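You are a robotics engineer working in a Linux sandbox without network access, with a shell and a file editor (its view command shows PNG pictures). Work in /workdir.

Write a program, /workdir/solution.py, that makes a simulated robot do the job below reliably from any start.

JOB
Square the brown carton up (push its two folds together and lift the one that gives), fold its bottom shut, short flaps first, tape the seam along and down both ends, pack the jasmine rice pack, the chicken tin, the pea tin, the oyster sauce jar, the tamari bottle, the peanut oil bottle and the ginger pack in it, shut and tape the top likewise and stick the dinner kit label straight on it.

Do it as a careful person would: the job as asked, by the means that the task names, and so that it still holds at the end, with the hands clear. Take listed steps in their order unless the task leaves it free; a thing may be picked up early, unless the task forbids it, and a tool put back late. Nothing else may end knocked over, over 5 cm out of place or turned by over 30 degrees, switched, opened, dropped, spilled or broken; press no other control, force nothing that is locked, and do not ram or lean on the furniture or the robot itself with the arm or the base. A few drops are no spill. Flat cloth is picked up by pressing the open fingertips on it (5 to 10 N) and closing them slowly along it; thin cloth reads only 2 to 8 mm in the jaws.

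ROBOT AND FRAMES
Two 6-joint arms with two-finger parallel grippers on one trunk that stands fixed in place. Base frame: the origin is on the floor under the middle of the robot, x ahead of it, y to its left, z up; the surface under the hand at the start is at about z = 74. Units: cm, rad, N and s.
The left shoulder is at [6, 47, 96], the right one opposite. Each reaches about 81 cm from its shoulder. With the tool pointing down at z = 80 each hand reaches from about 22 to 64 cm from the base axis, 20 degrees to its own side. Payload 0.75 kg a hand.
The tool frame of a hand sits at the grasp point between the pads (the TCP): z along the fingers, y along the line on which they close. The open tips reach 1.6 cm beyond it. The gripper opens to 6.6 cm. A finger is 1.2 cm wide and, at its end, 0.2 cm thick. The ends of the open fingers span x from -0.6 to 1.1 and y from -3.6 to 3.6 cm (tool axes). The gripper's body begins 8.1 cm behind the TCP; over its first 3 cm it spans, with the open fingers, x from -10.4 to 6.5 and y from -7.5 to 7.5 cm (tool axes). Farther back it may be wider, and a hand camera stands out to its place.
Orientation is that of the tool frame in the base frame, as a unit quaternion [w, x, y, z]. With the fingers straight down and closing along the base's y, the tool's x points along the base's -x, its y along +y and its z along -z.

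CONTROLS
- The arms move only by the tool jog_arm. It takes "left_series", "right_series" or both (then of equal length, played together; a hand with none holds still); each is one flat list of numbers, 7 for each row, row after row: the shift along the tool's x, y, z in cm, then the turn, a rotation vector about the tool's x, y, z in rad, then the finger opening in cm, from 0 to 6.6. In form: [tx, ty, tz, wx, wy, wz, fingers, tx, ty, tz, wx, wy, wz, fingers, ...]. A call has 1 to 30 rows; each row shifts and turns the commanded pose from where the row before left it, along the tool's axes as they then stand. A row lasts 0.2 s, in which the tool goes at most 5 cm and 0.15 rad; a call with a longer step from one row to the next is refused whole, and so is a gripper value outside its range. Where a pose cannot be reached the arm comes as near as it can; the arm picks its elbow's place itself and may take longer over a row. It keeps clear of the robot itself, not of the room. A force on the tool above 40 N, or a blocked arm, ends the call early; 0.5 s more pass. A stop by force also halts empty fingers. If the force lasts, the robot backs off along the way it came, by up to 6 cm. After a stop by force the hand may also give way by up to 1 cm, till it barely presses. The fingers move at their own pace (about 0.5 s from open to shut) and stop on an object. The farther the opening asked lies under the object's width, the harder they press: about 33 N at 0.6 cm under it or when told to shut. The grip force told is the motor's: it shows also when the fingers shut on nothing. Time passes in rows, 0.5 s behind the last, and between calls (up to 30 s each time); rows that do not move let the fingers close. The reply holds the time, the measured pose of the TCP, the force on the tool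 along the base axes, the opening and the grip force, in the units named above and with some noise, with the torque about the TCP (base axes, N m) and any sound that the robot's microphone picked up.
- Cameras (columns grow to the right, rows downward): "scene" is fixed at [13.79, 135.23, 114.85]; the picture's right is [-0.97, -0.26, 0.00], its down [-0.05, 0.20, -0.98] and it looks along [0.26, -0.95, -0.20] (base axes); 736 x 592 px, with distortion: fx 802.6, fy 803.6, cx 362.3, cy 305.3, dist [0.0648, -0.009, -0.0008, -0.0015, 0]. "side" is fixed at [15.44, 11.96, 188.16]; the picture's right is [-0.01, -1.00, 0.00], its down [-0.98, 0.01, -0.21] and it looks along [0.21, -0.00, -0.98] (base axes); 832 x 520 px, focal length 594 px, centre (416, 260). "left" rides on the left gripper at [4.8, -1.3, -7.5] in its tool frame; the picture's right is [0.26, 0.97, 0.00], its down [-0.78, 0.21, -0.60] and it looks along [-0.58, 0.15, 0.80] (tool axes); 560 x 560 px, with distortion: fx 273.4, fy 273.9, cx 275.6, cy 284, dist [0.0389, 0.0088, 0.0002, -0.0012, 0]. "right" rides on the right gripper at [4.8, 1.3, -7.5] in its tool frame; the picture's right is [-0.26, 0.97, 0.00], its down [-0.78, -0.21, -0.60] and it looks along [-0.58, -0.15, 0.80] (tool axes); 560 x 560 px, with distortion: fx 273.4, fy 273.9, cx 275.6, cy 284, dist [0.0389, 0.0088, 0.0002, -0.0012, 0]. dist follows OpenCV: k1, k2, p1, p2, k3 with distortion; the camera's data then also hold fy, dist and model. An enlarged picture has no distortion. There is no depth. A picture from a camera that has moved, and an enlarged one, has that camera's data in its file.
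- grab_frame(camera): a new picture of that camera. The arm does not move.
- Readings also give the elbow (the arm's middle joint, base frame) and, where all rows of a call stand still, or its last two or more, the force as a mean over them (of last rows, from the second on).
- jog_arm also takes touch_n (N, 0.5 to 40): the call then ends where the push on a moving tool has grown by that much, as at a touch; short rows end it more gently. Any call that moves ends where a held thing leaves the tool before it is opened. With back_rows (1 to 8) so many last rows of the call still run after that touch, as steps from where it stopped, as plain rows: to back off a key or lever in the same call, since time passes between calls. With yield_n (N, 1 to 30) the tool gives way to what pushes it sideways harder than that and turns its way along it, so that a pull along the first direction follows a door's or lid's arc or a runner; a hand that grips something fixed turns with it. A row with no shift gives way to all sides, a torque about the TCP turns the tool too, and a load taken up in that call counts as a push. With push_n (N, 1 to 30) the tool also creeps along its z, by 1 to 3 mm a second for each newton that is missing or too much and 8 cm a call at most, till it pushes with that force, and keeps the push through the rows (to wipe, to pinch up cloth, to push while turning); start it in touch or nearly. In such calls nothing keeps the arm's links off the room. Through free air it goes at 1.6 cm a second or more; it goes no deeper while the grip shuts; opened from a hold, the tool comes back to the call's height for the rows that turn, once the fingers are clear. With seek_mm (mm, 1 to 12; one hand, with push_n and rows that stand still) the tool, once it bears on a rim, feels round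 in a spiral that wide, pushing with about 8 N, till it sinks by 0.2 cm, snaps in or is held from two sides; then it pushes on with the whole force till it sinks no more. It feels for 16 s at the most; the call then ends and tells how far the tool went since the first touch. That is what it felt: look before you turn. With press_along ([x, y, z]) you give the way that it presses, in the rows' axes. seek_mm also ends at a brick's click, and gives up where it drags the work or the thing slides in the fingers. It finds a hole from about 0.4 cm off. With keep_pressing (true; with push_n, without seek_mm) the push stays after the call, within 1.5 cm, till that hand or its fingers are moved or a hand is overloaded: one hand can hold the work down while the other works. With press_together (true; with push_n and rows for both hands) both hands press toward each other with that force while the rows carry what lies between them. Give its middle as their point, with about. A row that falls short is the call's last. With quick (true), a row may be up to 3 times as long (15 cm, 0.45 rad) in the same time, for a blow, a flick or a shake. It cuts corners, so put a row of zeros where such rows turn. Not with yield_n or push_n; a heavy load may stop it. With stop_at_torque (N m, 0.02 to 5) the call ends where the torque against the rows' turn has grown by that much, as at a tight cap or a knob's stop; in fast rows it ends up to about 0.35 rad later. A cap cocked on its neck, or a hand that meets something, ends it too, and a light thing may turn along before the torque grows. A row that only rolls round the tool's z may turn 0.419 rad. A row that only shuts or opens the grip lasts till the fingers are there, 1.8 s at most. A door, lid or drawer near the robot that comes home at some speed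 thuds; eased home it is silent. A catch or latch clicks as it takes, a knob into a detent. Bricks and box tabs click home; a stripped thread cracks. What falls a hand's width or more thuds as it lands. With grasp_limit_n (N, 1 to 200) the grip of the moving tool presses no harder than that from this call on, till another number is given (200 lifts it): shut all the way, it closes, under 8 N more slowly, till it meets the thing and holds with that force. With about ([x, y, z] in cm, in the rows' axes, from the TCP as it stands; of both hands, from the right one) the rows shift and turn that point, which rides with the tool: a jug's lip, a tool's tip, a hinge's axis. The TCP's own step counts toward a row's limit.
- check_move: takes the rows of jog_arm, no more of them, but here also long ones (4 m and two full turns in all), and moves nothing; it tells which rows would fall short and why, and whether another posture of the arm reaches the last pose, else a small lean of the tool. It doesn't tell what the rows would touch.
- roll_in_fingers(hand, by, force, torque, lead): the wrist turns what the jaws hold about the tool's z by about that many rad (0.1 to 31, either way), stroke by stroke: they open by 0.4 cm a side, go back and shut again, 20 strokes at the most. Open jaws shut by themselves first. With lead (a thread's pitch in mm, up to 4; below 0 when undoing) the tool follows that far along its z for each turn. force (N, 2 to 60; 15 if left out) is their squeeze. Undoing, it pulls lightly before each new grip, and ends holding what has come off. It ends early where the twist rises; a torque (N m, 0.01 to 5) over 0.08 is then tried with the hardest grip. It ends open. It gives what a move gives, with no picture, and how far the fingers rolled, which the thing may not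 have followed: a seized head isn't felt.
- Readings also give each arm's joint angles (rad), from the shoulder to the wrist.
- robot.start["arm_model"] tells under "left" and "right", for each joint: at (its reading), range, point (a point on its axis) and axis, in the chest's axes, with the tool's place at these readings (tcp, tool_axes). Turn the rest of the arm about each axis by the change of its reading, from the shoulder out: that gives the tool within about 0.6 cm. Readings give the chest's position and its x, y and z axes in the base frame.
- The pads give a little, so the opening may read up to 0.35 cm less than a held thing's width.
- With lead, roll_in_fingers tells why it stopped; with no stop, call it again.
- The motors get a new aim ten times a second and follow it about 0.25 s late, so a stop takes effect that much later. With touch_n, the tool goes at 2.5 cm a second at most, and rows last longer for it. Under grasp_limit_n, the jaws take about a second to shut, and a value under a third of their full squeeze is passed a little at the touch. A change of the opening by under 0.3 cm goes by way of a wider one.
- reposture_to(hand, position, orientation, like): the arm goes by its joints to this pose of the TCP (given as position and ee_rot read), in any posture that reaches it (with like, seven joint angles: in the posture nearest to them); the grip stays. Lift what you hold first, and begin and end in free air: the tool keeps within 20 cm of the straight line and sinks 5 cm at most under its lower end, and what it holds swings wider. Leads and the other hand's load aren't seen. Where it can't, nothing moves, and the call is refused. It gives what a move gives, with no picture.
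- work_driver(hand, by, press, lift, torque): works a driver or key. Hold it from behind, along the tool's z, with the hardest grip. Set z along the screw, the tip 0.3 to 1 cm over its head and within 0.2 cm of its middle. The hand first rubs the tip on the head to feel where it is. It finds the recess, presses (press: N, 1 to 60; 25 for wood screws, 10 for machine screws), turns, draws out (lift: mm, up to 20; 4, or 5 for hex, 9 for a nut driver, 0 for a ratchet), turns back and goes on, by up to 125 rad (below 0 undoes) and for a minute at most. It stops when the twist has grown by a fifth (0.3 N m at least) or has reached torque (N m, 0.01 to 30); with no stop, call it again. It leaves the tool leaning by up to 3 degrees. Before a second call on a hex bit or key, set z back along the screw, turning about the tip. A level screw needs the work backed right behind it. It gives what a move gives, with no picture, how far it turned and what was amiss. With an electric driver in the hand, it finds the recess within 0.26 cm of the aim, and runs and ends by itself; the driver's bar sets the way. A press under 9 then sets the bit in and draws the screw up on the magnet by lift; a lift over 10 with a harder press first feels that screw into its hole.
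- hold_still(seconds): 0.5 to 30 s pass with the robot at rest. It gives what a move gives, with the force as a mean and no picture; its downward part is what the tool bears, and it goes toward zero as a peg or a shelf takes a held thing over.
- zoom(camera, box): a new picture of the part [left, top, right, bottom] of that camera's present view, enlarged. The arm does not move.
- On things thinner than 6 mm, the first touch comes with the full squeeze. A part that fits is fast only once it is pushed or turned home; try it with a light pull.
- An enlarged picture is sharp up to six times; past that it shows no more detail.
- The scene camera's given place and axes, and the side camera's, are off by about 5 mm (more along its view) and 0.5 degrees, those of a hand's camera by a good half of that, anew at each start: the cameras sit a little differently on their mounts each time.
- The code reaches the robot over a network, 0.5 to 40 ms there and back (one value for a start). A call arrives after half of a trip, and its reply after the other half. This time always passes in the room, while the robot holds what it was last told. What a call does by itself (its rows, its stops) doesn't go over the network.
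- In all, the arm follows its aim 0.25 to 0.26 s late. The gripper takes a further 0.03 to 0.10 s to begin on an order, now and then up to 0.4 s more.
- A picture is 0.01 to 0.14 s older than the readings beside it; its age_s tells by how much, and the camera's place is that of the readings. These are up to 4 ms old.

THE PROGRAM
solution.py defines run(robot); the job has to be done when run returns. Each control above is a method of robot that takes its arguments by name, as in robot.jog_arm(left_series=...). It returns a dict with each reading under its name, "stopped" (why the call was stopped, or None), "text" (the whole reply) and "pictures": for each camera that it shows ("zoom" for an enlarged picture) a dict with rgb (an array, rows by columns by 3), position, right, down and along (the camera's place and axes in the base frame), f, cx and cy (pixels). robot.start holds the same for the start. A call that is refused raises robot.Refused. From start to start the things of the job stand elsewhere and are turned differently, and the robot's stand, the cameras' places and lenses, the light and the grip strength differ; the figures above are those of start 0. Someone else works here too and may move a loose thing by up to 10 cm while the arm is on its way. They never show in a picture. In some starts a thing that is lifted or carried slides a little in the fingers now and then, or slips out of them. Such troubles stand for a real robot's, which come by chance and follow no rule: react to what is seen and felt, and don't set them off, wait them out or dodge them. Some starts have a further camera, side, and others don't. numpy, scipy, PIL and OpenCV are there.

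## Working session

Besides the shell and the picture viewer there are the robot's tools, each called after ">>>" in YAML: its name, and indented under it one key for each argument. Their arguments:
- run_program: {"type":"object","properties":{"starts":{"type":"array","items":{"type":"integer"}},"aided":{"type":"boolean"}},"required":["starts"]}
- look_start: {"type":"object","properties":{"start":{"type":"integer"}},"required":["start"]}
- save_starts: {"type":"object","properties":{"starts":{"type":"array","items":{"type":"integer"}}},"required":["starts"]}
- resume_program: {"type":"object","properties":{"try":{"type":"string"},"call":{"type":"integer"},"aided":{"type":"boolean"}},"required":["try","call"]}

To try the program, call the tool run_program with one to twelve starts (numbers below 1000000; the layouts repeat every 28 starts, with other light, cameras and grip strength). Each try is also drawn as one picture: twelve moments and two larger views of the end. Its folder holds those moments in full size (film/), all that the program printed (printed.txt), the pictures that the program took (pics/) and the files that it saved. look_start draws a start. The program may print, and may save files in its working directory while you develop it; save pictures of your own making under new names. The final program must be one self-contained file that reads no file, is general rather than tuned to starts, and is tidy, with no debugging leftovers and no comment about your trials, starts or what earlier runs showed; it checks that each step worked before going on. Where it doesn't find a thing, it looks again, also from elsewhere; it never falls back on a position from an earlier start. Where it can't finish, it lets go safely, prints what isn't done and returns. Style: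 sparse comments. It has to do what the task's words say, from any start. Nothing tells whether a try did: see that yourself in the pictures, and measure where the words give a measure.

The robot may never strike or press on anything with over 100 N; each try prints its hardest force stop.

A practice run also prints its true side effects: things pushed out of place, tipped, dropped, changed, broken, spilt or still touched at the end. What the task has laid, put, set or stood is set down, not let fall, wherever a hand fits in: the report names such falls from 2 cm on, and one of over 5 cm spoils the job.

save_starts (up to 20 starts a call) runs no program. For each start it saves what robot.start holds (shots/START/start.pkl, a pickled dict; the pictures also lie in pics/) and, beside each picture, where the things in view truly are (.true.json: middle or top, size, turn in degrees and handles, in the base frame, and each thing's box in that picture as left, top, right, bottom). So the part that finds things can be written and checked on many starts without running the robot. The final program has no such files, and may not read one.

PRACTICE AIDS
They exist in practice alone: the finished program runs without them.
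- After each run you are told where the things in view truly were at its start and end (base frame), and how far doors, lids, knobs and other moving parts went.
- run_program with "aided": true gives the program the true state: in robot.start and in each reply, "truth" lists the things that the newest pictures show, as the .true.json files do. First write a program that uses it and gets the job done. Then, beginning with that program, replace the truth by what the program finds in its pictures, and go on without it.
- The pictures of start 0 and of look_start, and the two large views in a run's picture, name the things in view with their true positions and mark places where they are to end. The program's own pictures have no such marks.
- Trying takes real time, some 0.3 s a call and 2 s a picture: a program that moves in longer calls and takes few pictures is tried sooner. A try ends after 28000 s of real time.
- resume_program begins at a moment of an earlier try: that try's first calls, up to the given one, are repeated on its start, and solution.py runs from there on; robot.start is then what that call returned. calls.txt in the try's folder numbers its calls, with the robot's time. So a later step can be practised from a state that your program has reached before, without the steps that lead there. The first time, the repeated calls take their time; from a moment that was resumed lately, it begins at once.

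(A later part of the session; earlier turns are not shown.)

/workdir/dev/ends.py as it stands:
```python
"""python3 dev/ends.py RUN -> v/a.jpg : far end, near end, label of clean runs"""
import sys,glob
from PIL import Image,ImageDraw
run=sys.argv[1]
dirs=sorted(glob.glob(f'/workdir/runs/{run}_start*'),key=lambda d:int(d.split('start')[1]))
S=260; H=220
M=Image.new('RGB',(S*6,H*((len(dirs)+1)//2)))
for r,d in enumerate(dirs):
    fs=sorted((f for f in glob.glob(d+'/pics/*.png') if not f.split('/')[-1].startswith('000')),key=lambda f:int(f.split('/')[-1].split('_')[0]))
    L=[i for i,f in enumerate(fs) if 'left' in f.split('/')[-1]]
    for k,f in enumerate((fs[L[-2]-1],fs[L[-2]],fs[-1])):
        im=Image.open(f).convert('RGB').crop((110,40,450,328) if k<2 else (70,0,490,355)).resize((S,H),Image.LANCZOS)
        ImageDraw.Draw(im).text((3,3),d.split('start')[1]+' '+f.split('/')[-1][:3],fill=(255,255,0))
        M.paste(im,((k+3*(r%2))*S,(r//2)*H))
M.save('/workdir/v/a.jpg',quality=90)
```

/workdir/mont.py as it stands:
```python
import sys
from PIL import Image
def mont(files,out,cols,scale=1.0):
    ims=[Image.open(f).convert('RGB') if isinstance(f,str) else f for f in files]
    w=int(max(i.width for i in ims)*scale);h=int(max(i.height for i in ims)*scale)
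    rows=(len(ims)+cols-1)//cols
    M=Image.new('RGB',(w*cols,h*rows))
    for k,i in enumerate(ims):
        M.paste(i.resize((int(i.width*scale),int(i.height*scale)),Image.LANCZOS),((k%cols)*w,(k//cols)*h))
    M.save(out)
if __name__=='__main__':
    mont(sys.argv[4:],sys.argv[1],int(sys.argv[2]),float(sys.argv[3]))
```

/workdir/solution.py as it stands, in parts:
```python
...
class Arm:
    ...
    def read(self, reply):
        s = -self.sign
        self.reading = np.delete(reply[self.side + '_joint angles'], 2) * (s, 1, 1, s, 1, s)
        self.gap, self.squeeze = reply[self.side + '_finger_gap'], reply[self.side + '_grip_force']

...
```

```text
truly, parts that move: brown carton front bottom flap turns from 90 (shut) to 0 (open) degrees: 0 at the start, -1.5 to 90.3 on the way, 90 at the end; brown carton left bottom flap turns from 90 (shut) to 0 (open) degrees: 0 at the start, -4.2 to 143 on the way, 89.7 at the end; brown carton back bottom flap turns from 90 (shut) to 0 (open) degrees: 0 at the start, -7.6 to 90.3 on the way, 90 at the end; brown carton left wall turns from 90 (shut) to 0 (open) degrees: 2 at the start, 2 to 135 on the way, 92 at the end; brown carton back wall turns from 90 (shut) to 0 (open) degrees: 178 at the start, 83.6 to 178 on the way, 88 at the end; brown carton right bottom flap turns from 90 (shut) to 0 (open) degrees: -0 at the start, -0.5 to 147.1 on the way, 89.7 at the end; brown carton right wall turns from 90 (shut) to 0 (open) degrees: 2 at the start, 2 to 135 on the way, 92 at the end; brown carton left top flap turns from 90 (shut) to 0 (open) degrees: 0 at the start, -102.3 to 96.5 on the way, 89.9 at the end
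the jasmine rice pack slipped out of the fingers

start 146: the program ran to its end; ended at 1130 s after 656 calls; force stops 0; side effects: none; picture: runs/090_start146/film.png
truly, at the start (base frame, cm): brown carton middle [47.7, -1.5, 74.2], turned -97.0 degrees; jasmine rice pack middle [61.2, 33.9, 78.4], turned 84.0 degrees; brown carton inside top [42.8, -0.9, 82.3], turned -97.0 degrees; chicken tin middle [62.9, 16.3, 77.0], turned -8.0 degrees; pea tin middle [43.9, 30.1, 77.7], turned 3.0 degrees; oyster sauce jar middle [39.8, 18.7, 77.3], turned -5.0 degrees; tamari bottle middle [53.1, 26.5, 78.5], turned -163.0 degrees; peanut oil bottle middle [33.0, 30.6, 78.0], turned 175.0 degrees; ginger pack middle [38.7, 40.8, 77.0], turned 10.0 degrees; dinner kit label middle [72.6, -29.9, 81.5], turned -62.0 degrees; brown carton back bottom flap middle [36.2, -16.2, 75.1], turned to 0.0 degrees (shut 90.0, open 0.0); brown carton front bottom flap middle [38.1, -0.3, 74.2], turned to 0.0 degrees (shut 90.0, open 0.0); brown carton left bottom flap middle [38.9, 2.6, 74.8], turned to 0.0 degrees (shut 90.0, open 0.0); brown carton back wall middle [45.8, -17.3, 75.1], turned to 178.0 degrees (shut 90.0, open 0.0); brown carton left wall middle [48.1, 1.5, 74.8], turned to 2.0 degrees (shut 90.0, open 0.0); brown carton back top flap middle [55.4, -18.5, 75.1], turned to 0.0 degrees (shut 90.0, open 0.0)
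truly, at the end (base frame, cm): brown carton middle [41.2, 5.2, 79.7], turned -33.0 degrees; jasmine rice pack middle [29.6, 0.5, 79.1], turned 148.0 degrees; brown carton inside top [36.8, -1.7, 74.8], turned -33.0 degrees; chicken tin middle [43.6, -2.5, 77.7], turned 31.0 degrees; pea tin middle [40.5, -8.0, 78.4], turned -19.0 degrees; oyster sauce jar middle [37.3, -2.6, 77.8], turned 48.0 degrees; tamari bottle middle [32.6, 5.5, 79.2], turned 177.0 degrees; peanut oil bottle middle [33.3, -5.4, 78.3], turned 153.0 degrees; ginger pack middle [38.1, 2.9, 77.3], turned -123.0 degrees; dinner kit label middle [33.5, -4.0, 85.5], turned -124.0 degrees; red tape gun middle [44.2, -41.1, 76.9], turned 9.0 degrees; knob bezel middle [41.7, 58.7, 74.4], turned -90.0 degrees; stove knob middle [49.7, 59.2, 75.4], turned -60.0 degrees; knob bezel middle [41.7, 66.7, 74.4], turned -90.0 degrees; igniter cap middle [57.2, 59.2, 75.5], turned -90.0 degrees; brown carton back top flap middle [34.2, -4.9, 85.3], turned to 90.2 degrees (shut 90.0, open 0.0)
truly, parts that move: brown carton back bottom flap turns from 90 (shut) to 0 (open) degrees: 0 at the start, -6.8 to 90.5 on the way, 90 at the end; brown carton front bottom flap turns from 90 (shut) to 0 (open) degrees: 0 at the start, -2.2 to 90.4 on the way, 90 at the end; brown carton left bottom flap turns from 90 (shut) to 0 (open) degrees: 0 at the start, -5.8 to 155.5 on the way, 89.7 at the end; brown carton back wall turns from 90 (shut) to 0 (open) degrees: 178 at the start, 87.7 to 178 on the way, 88.1 at the end; brown carton left wall turns from 90 (shut) to 0 (open) degrees: 2 at the start, 2 to 135 on the way, 91.9 at the end; brown carton back top flap turns from 90 (shut) to 0 (open) degrees: 0 at the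 start, -119.2 to 90.3 on the way, 90.2 at the end; brown carton left top flap turns from 90 (shut) to 0 (open) degrees: 0 at the start, -102.2 to 94.5 on the way, 89.9 at the end; brown carton right wall turns from 90 (shut) to 0 (open) degrees: 2 at the start, 2 to 135 on the way, 91.9 at the end
the tamari bottle slipped out of the fingers

start 147: the program ran to its end; ended at 1180 s after 697 calls; force stops 0; side effects: none; picture: runs/090_start147/film.png
truly, at the start (base frame, cm): brown carton middle [31.4, -13.7, 74.2], turned -82.0 degrees; jasmine rice pack middle [41.8, 15.9, 78.4], turned -72.0 degrees; brown carton inside top [26.5, -14.4, 82.3], turned -82.0 degrees; chicken tin middle [48.7, 25.0, 77.0], turned -36.0 degrees; pea tin middle [52.9, 5.0, 77.7], turned 32.0 degrees; oyster sauce jar middle [55.2, 16.2, 77.3], turned 0.0 degrees; tamari bottle middle [44.5, 6.5, 78.5], turned -63.0 degrees; peanut oil bottle middle [59.0, 27.7, 78.0], turned 60.0 degrees; ginger pack middle [31.9, 16.5, 77.0], turned -57.0 degrees; dinner kit label middle [68.5, -42.0, 81.5], turned -113.0 degrees; brown carton left wall middle [31.0, -10.7, 74.8], turned to 2.0 degrees (shut 90.0, open 0.0); brown carton left top flap middle [40.1, -9.5, 74.8], turned to 0.0 degrees (shut 90.0, open 0.0); brown carton front top flap middle [40.9, -12.4, 74.2], turned to 0.0 degrees (shut 90.0, open 0.0); brown carton left bottom flap middle [21.8, -12.0, 74.8], turned to 0.0 degrees (shut 90.0, open 0.0); brown carton front bottom flap middle [21.9, -15.1, 74.2], turned to 0.0 degrees (shut 90.0, open 0.0); brown carton back wall middle [33.6, -29.6, 75.1], turned to 178.0 degrees (shut 90.0, open 0.0)
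truly, at the end (base frame, cm): brown carton middle [42.4, 5.8, 79.7], turned -32.0 degrees; jasmine rice pack middle [30.3, 1.1, 79.1], turned -32.0 degrees; brown carton inside top [38.1, -1.1, 74.8], turned -32.0 degrees; chicken tin middle [44.4, -1.8, 77.7], turned 51.0 degrees; pea tin middle [42.1, -7.6, 78.4], turned 175.0 degrees; oyster sauce jar middle [38.1, -1.9, 77.6], turned 27.0 degrees; tamari bottle middle [33.9, 5.8, 79.2], turned 113.0 degrees; peanut oil bottle middle [34.1, -4.7, 78.3], turned -8.0 degrees; ginger pack middle [39.2, 3.7, 77.3], turned -124.0 degrees; dinner kit label middle [35.2, -4.0, 85.5], turned -122.0 degrees; knob bezel middle [36.7, 43.7, 74.4], turned -90.0 degrees; red tape gun middle [44.3, -50.5, 76.9], turned -9.0 degrees; stove knob middle [44.7, 44.2, 75.4], turned -60.0 degrees; knob bezel middle [36.7, 51.7, 74.4], turned -90.0 degrees; stove knob middle [44.7, 51.7, 75.4], turned -120.0 degrees; igniter cap middle [52.2, 44.2, 75.5], turned -90.0 degrees
truly, parts that move: brown carton left wall turns from 90 (shut) to 0 (open) degrees: 2 at the start, 2 to 135 on the way, 91.7 at the end; brown carton left top flap turns from 90 (shut) to 0 (open) degrees: 0 at the start, -115 to 97.8 on the way, 89.9 at the end; brown carton front top flap turns from 90 (shut) to 0 (open) degrees: 0 at the start, -110.3 to 90.3 on the way, 90.2 at the end; brown carton left bottom flap turns from 90 (shut) to 0 (open) degrees: 0 at the start, -4.2 to 153.7 on the way, 89.7 at the end; brown carton front bottom flap turns from 90 (shut) to 0 (open) degrees: 0 at the start, -15 to 90.4 on the way, 90 at the end; brown carton back wall turns from 90 (shut) to 0 (open) degrees: 178 at the start, 84.4 to 178 on the way, 88.3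 at the end; brown carton back bottom flap turns from 90 (shut) to 0 (open) degrees: 0 at the start, -7.1 to 90.4 on the way, 90 at the end; brown carton back top flap turns from 90 (shut) to 0 (open) degrees: 0 at the start, -112.4 to 90.3 on the way, 90.2 at the end
the tamari bottle slipped out of the fingers
the tamari bottle slipped out of the fingers
```

```bash
cd /workdir; python3 dev/ends.py 090; tail -62 runs/090_start144/calls.txt | sed 's/ s / /; s/jog_arm/j/' | tr '\n' ';'; echo; tail -32 runs/090_start141/calls.txt | sed 's/ s / /; s/jog_arm/j/' | tr '\n' ';'; python3 mont.py v/b.jpg 5 0.55 $(ls runs/090_start144/pics/*.png | sort | tail -4) $(ls runs/090_start144/film/*.png | tail -1) $(ls runs/090_start141/pics/*.png | sort | tail -4) $(ls runs/090_start141/film/*.png | tail -1); grep -h "label on" runs/086_*/log.txt | cut -c1-50; cmp solution.py sol_v3.py && echo same
```

```text
514 886.1 j;515 887.1 hold_still;516 887.1 grab_frame;517 891.3 j;518 892.5 j;519 893.2 j;520 893.9 j;521 894.9 j;522 895.9 j;523 896.8 j;524 898.5 j;525 901.4 j;526 902.4 hold_still;527 902.4 grab_frame;528 903.3 j;529 904.2 j;530 905.0 j;531 905.7 j;532 907.0 j;533 908.7 j;534 910.4 j;535 912.0 j;536 913.9 j;537 920.5 j;538 924.7 j;539 926.4 j;540 927.5 j;541 928.8 j;542 930.0 j;543 932.9 j;544 935.4 j;545 936.5 j;546 937.2 j;547 938.1 j;548 939.0 j;549 939.7 j;550 940.6 j;551 944.9 j;552 947.6 j;553 951.0 j;554 953.1 j;555 953.8 reposture_to;556 955.1 j;557 955.8 reposture_to;558 957.0 j;559 957.7 reposture_to;560 959.0 j;561 959.8 reposture_to;562 961.2 j;563 962.0 reposture_to;564 963.3 j;565 964.0 reposture_to;566 965.7 j;567 968.7 j;568 972.8 j;569 974.1 j;570 975.9 j;571 982.5 j;572 983.8 j;573 984.5 j;574 986.2 j;575 990.1 j;
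509 858.6 hold_still;510 858.6 grab_frame;511 865.5 j;512 866.3 j;513 870.3 j;514 874.2 j;515 875.4 j;516 876.5 j;517 879.9 j;518 881.4 j;519 883.5 j;520 884.6 hold_still;521 884.6 grab_frame;522 887.5 j;523 891.6 j;524 892.7 j;525 894.1 j;526 898.3 j;527 899.6 j;528 906.2 j;529 907.7 j;530 909.5 j;531 910.6 j;532 912.0 j;533 913.7 j;534 914.7 hold_still;535 914.7 grab_frame;536 920.7 j;537 921.4 j;538 923.2 j;539 929.8 j;540 930.5 j;# m21 call 707 t 1177 real 3150 stick the label on
# m21 call 647 t 1083 real 3094 stick the label on
# m21 call 649 t 1101 real 3159 stick the label on
# m21 call 639 t 1106 real 3071 stick the label on
# m21 call 735 t 1230 real 3390 stick the label on
# m21 call 665 t 1114 real 3160 stick the label on
# m21 call 753 t 1220 real 3189 stick the label on
# m21 call 628 t 1038 real 3029 stick the label on
same
```

View /workdir/v/a.jpg

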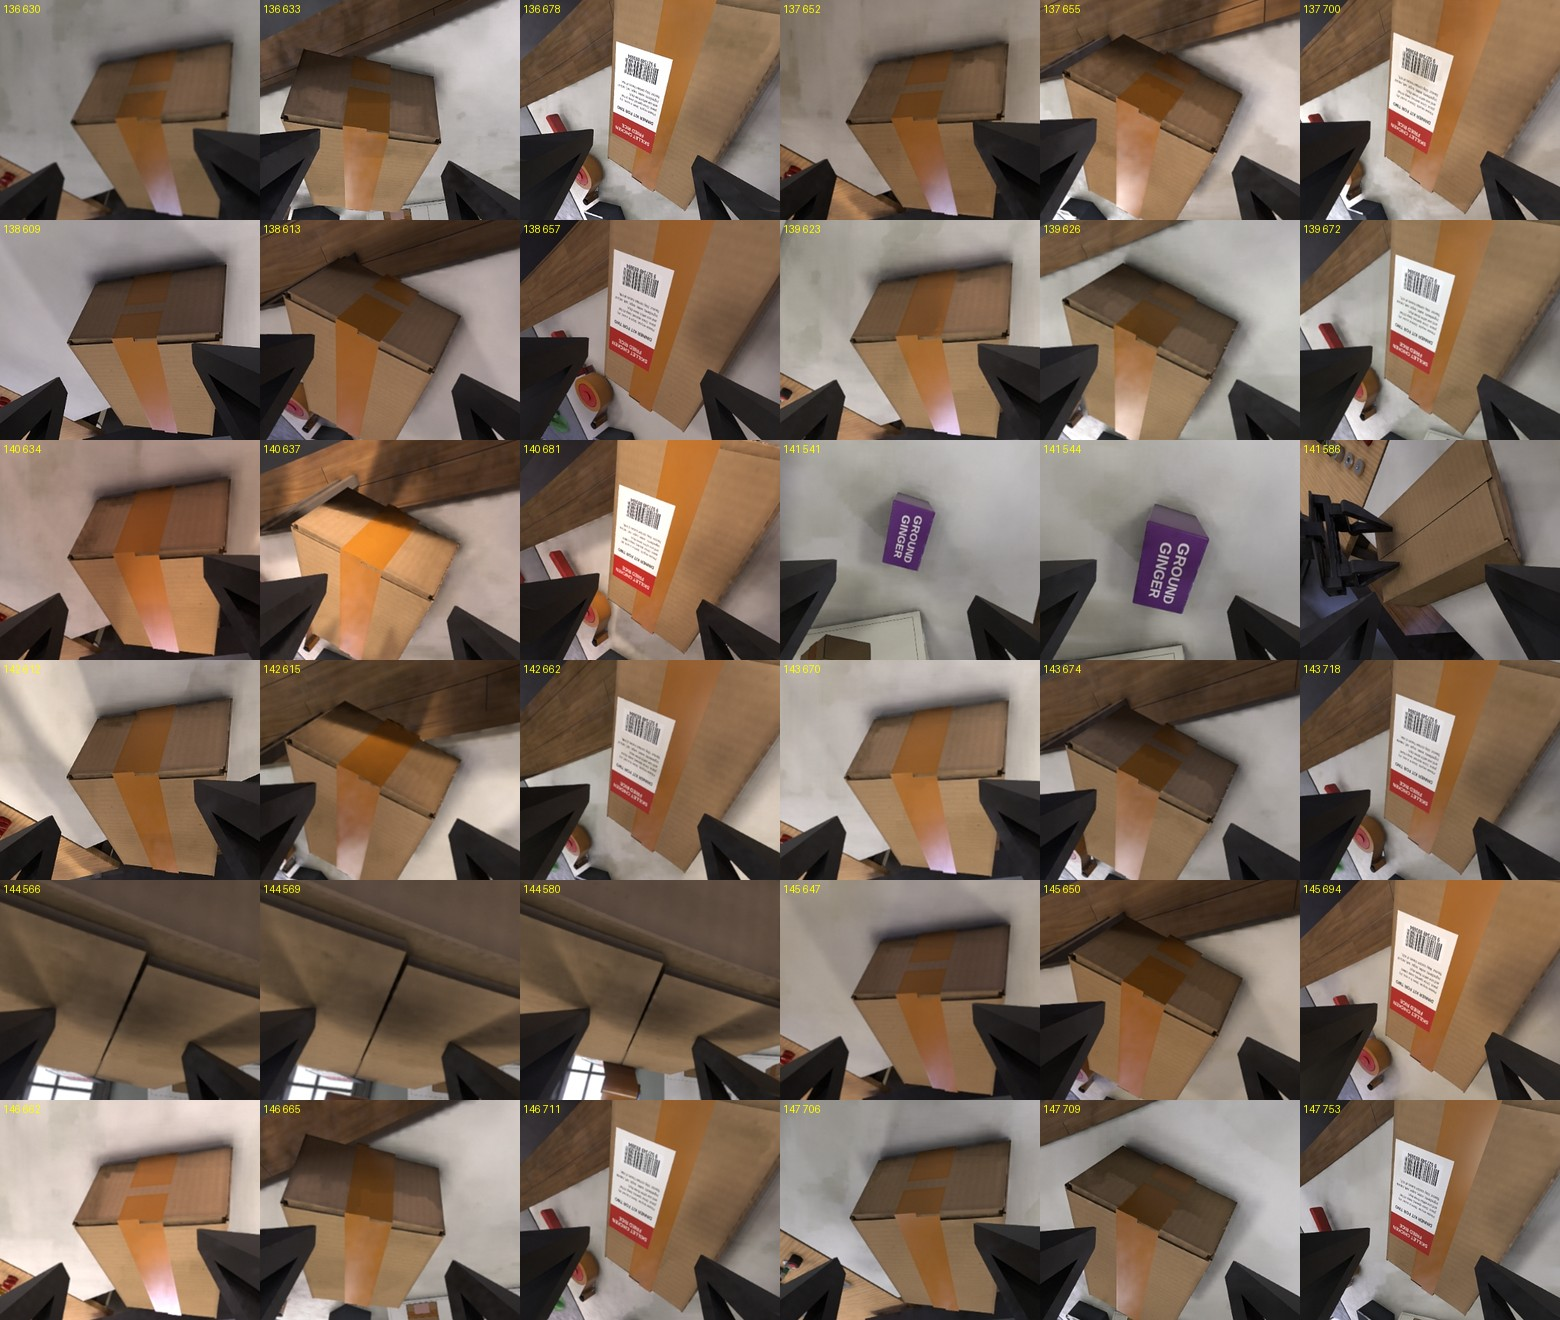

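View /workdir/v/b.jpg

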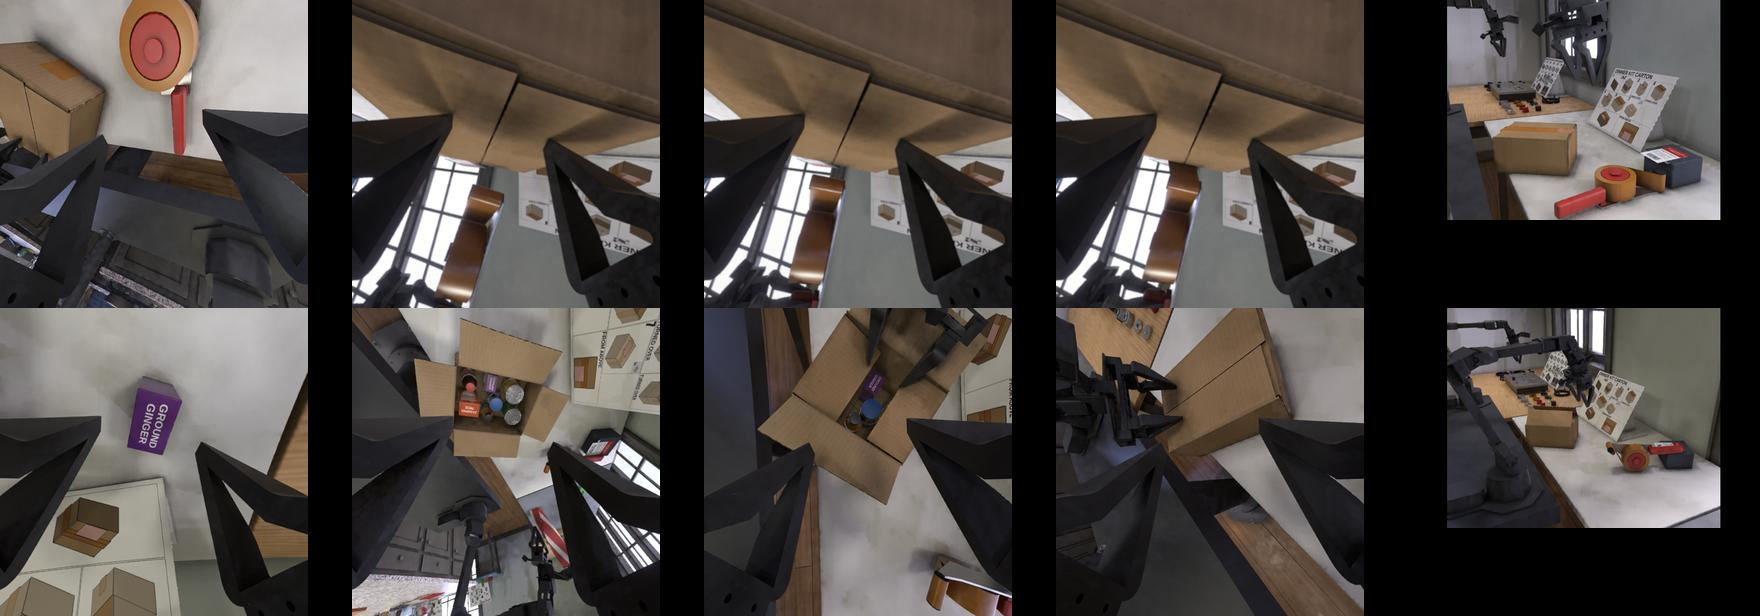

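```bash
cd /workdir && cmp solution.py sol_v3.py && echo identical && python3 -c "import ast;ast.parse(open('solution.py').read());print('parses')"
```

```text
identical
parses
```

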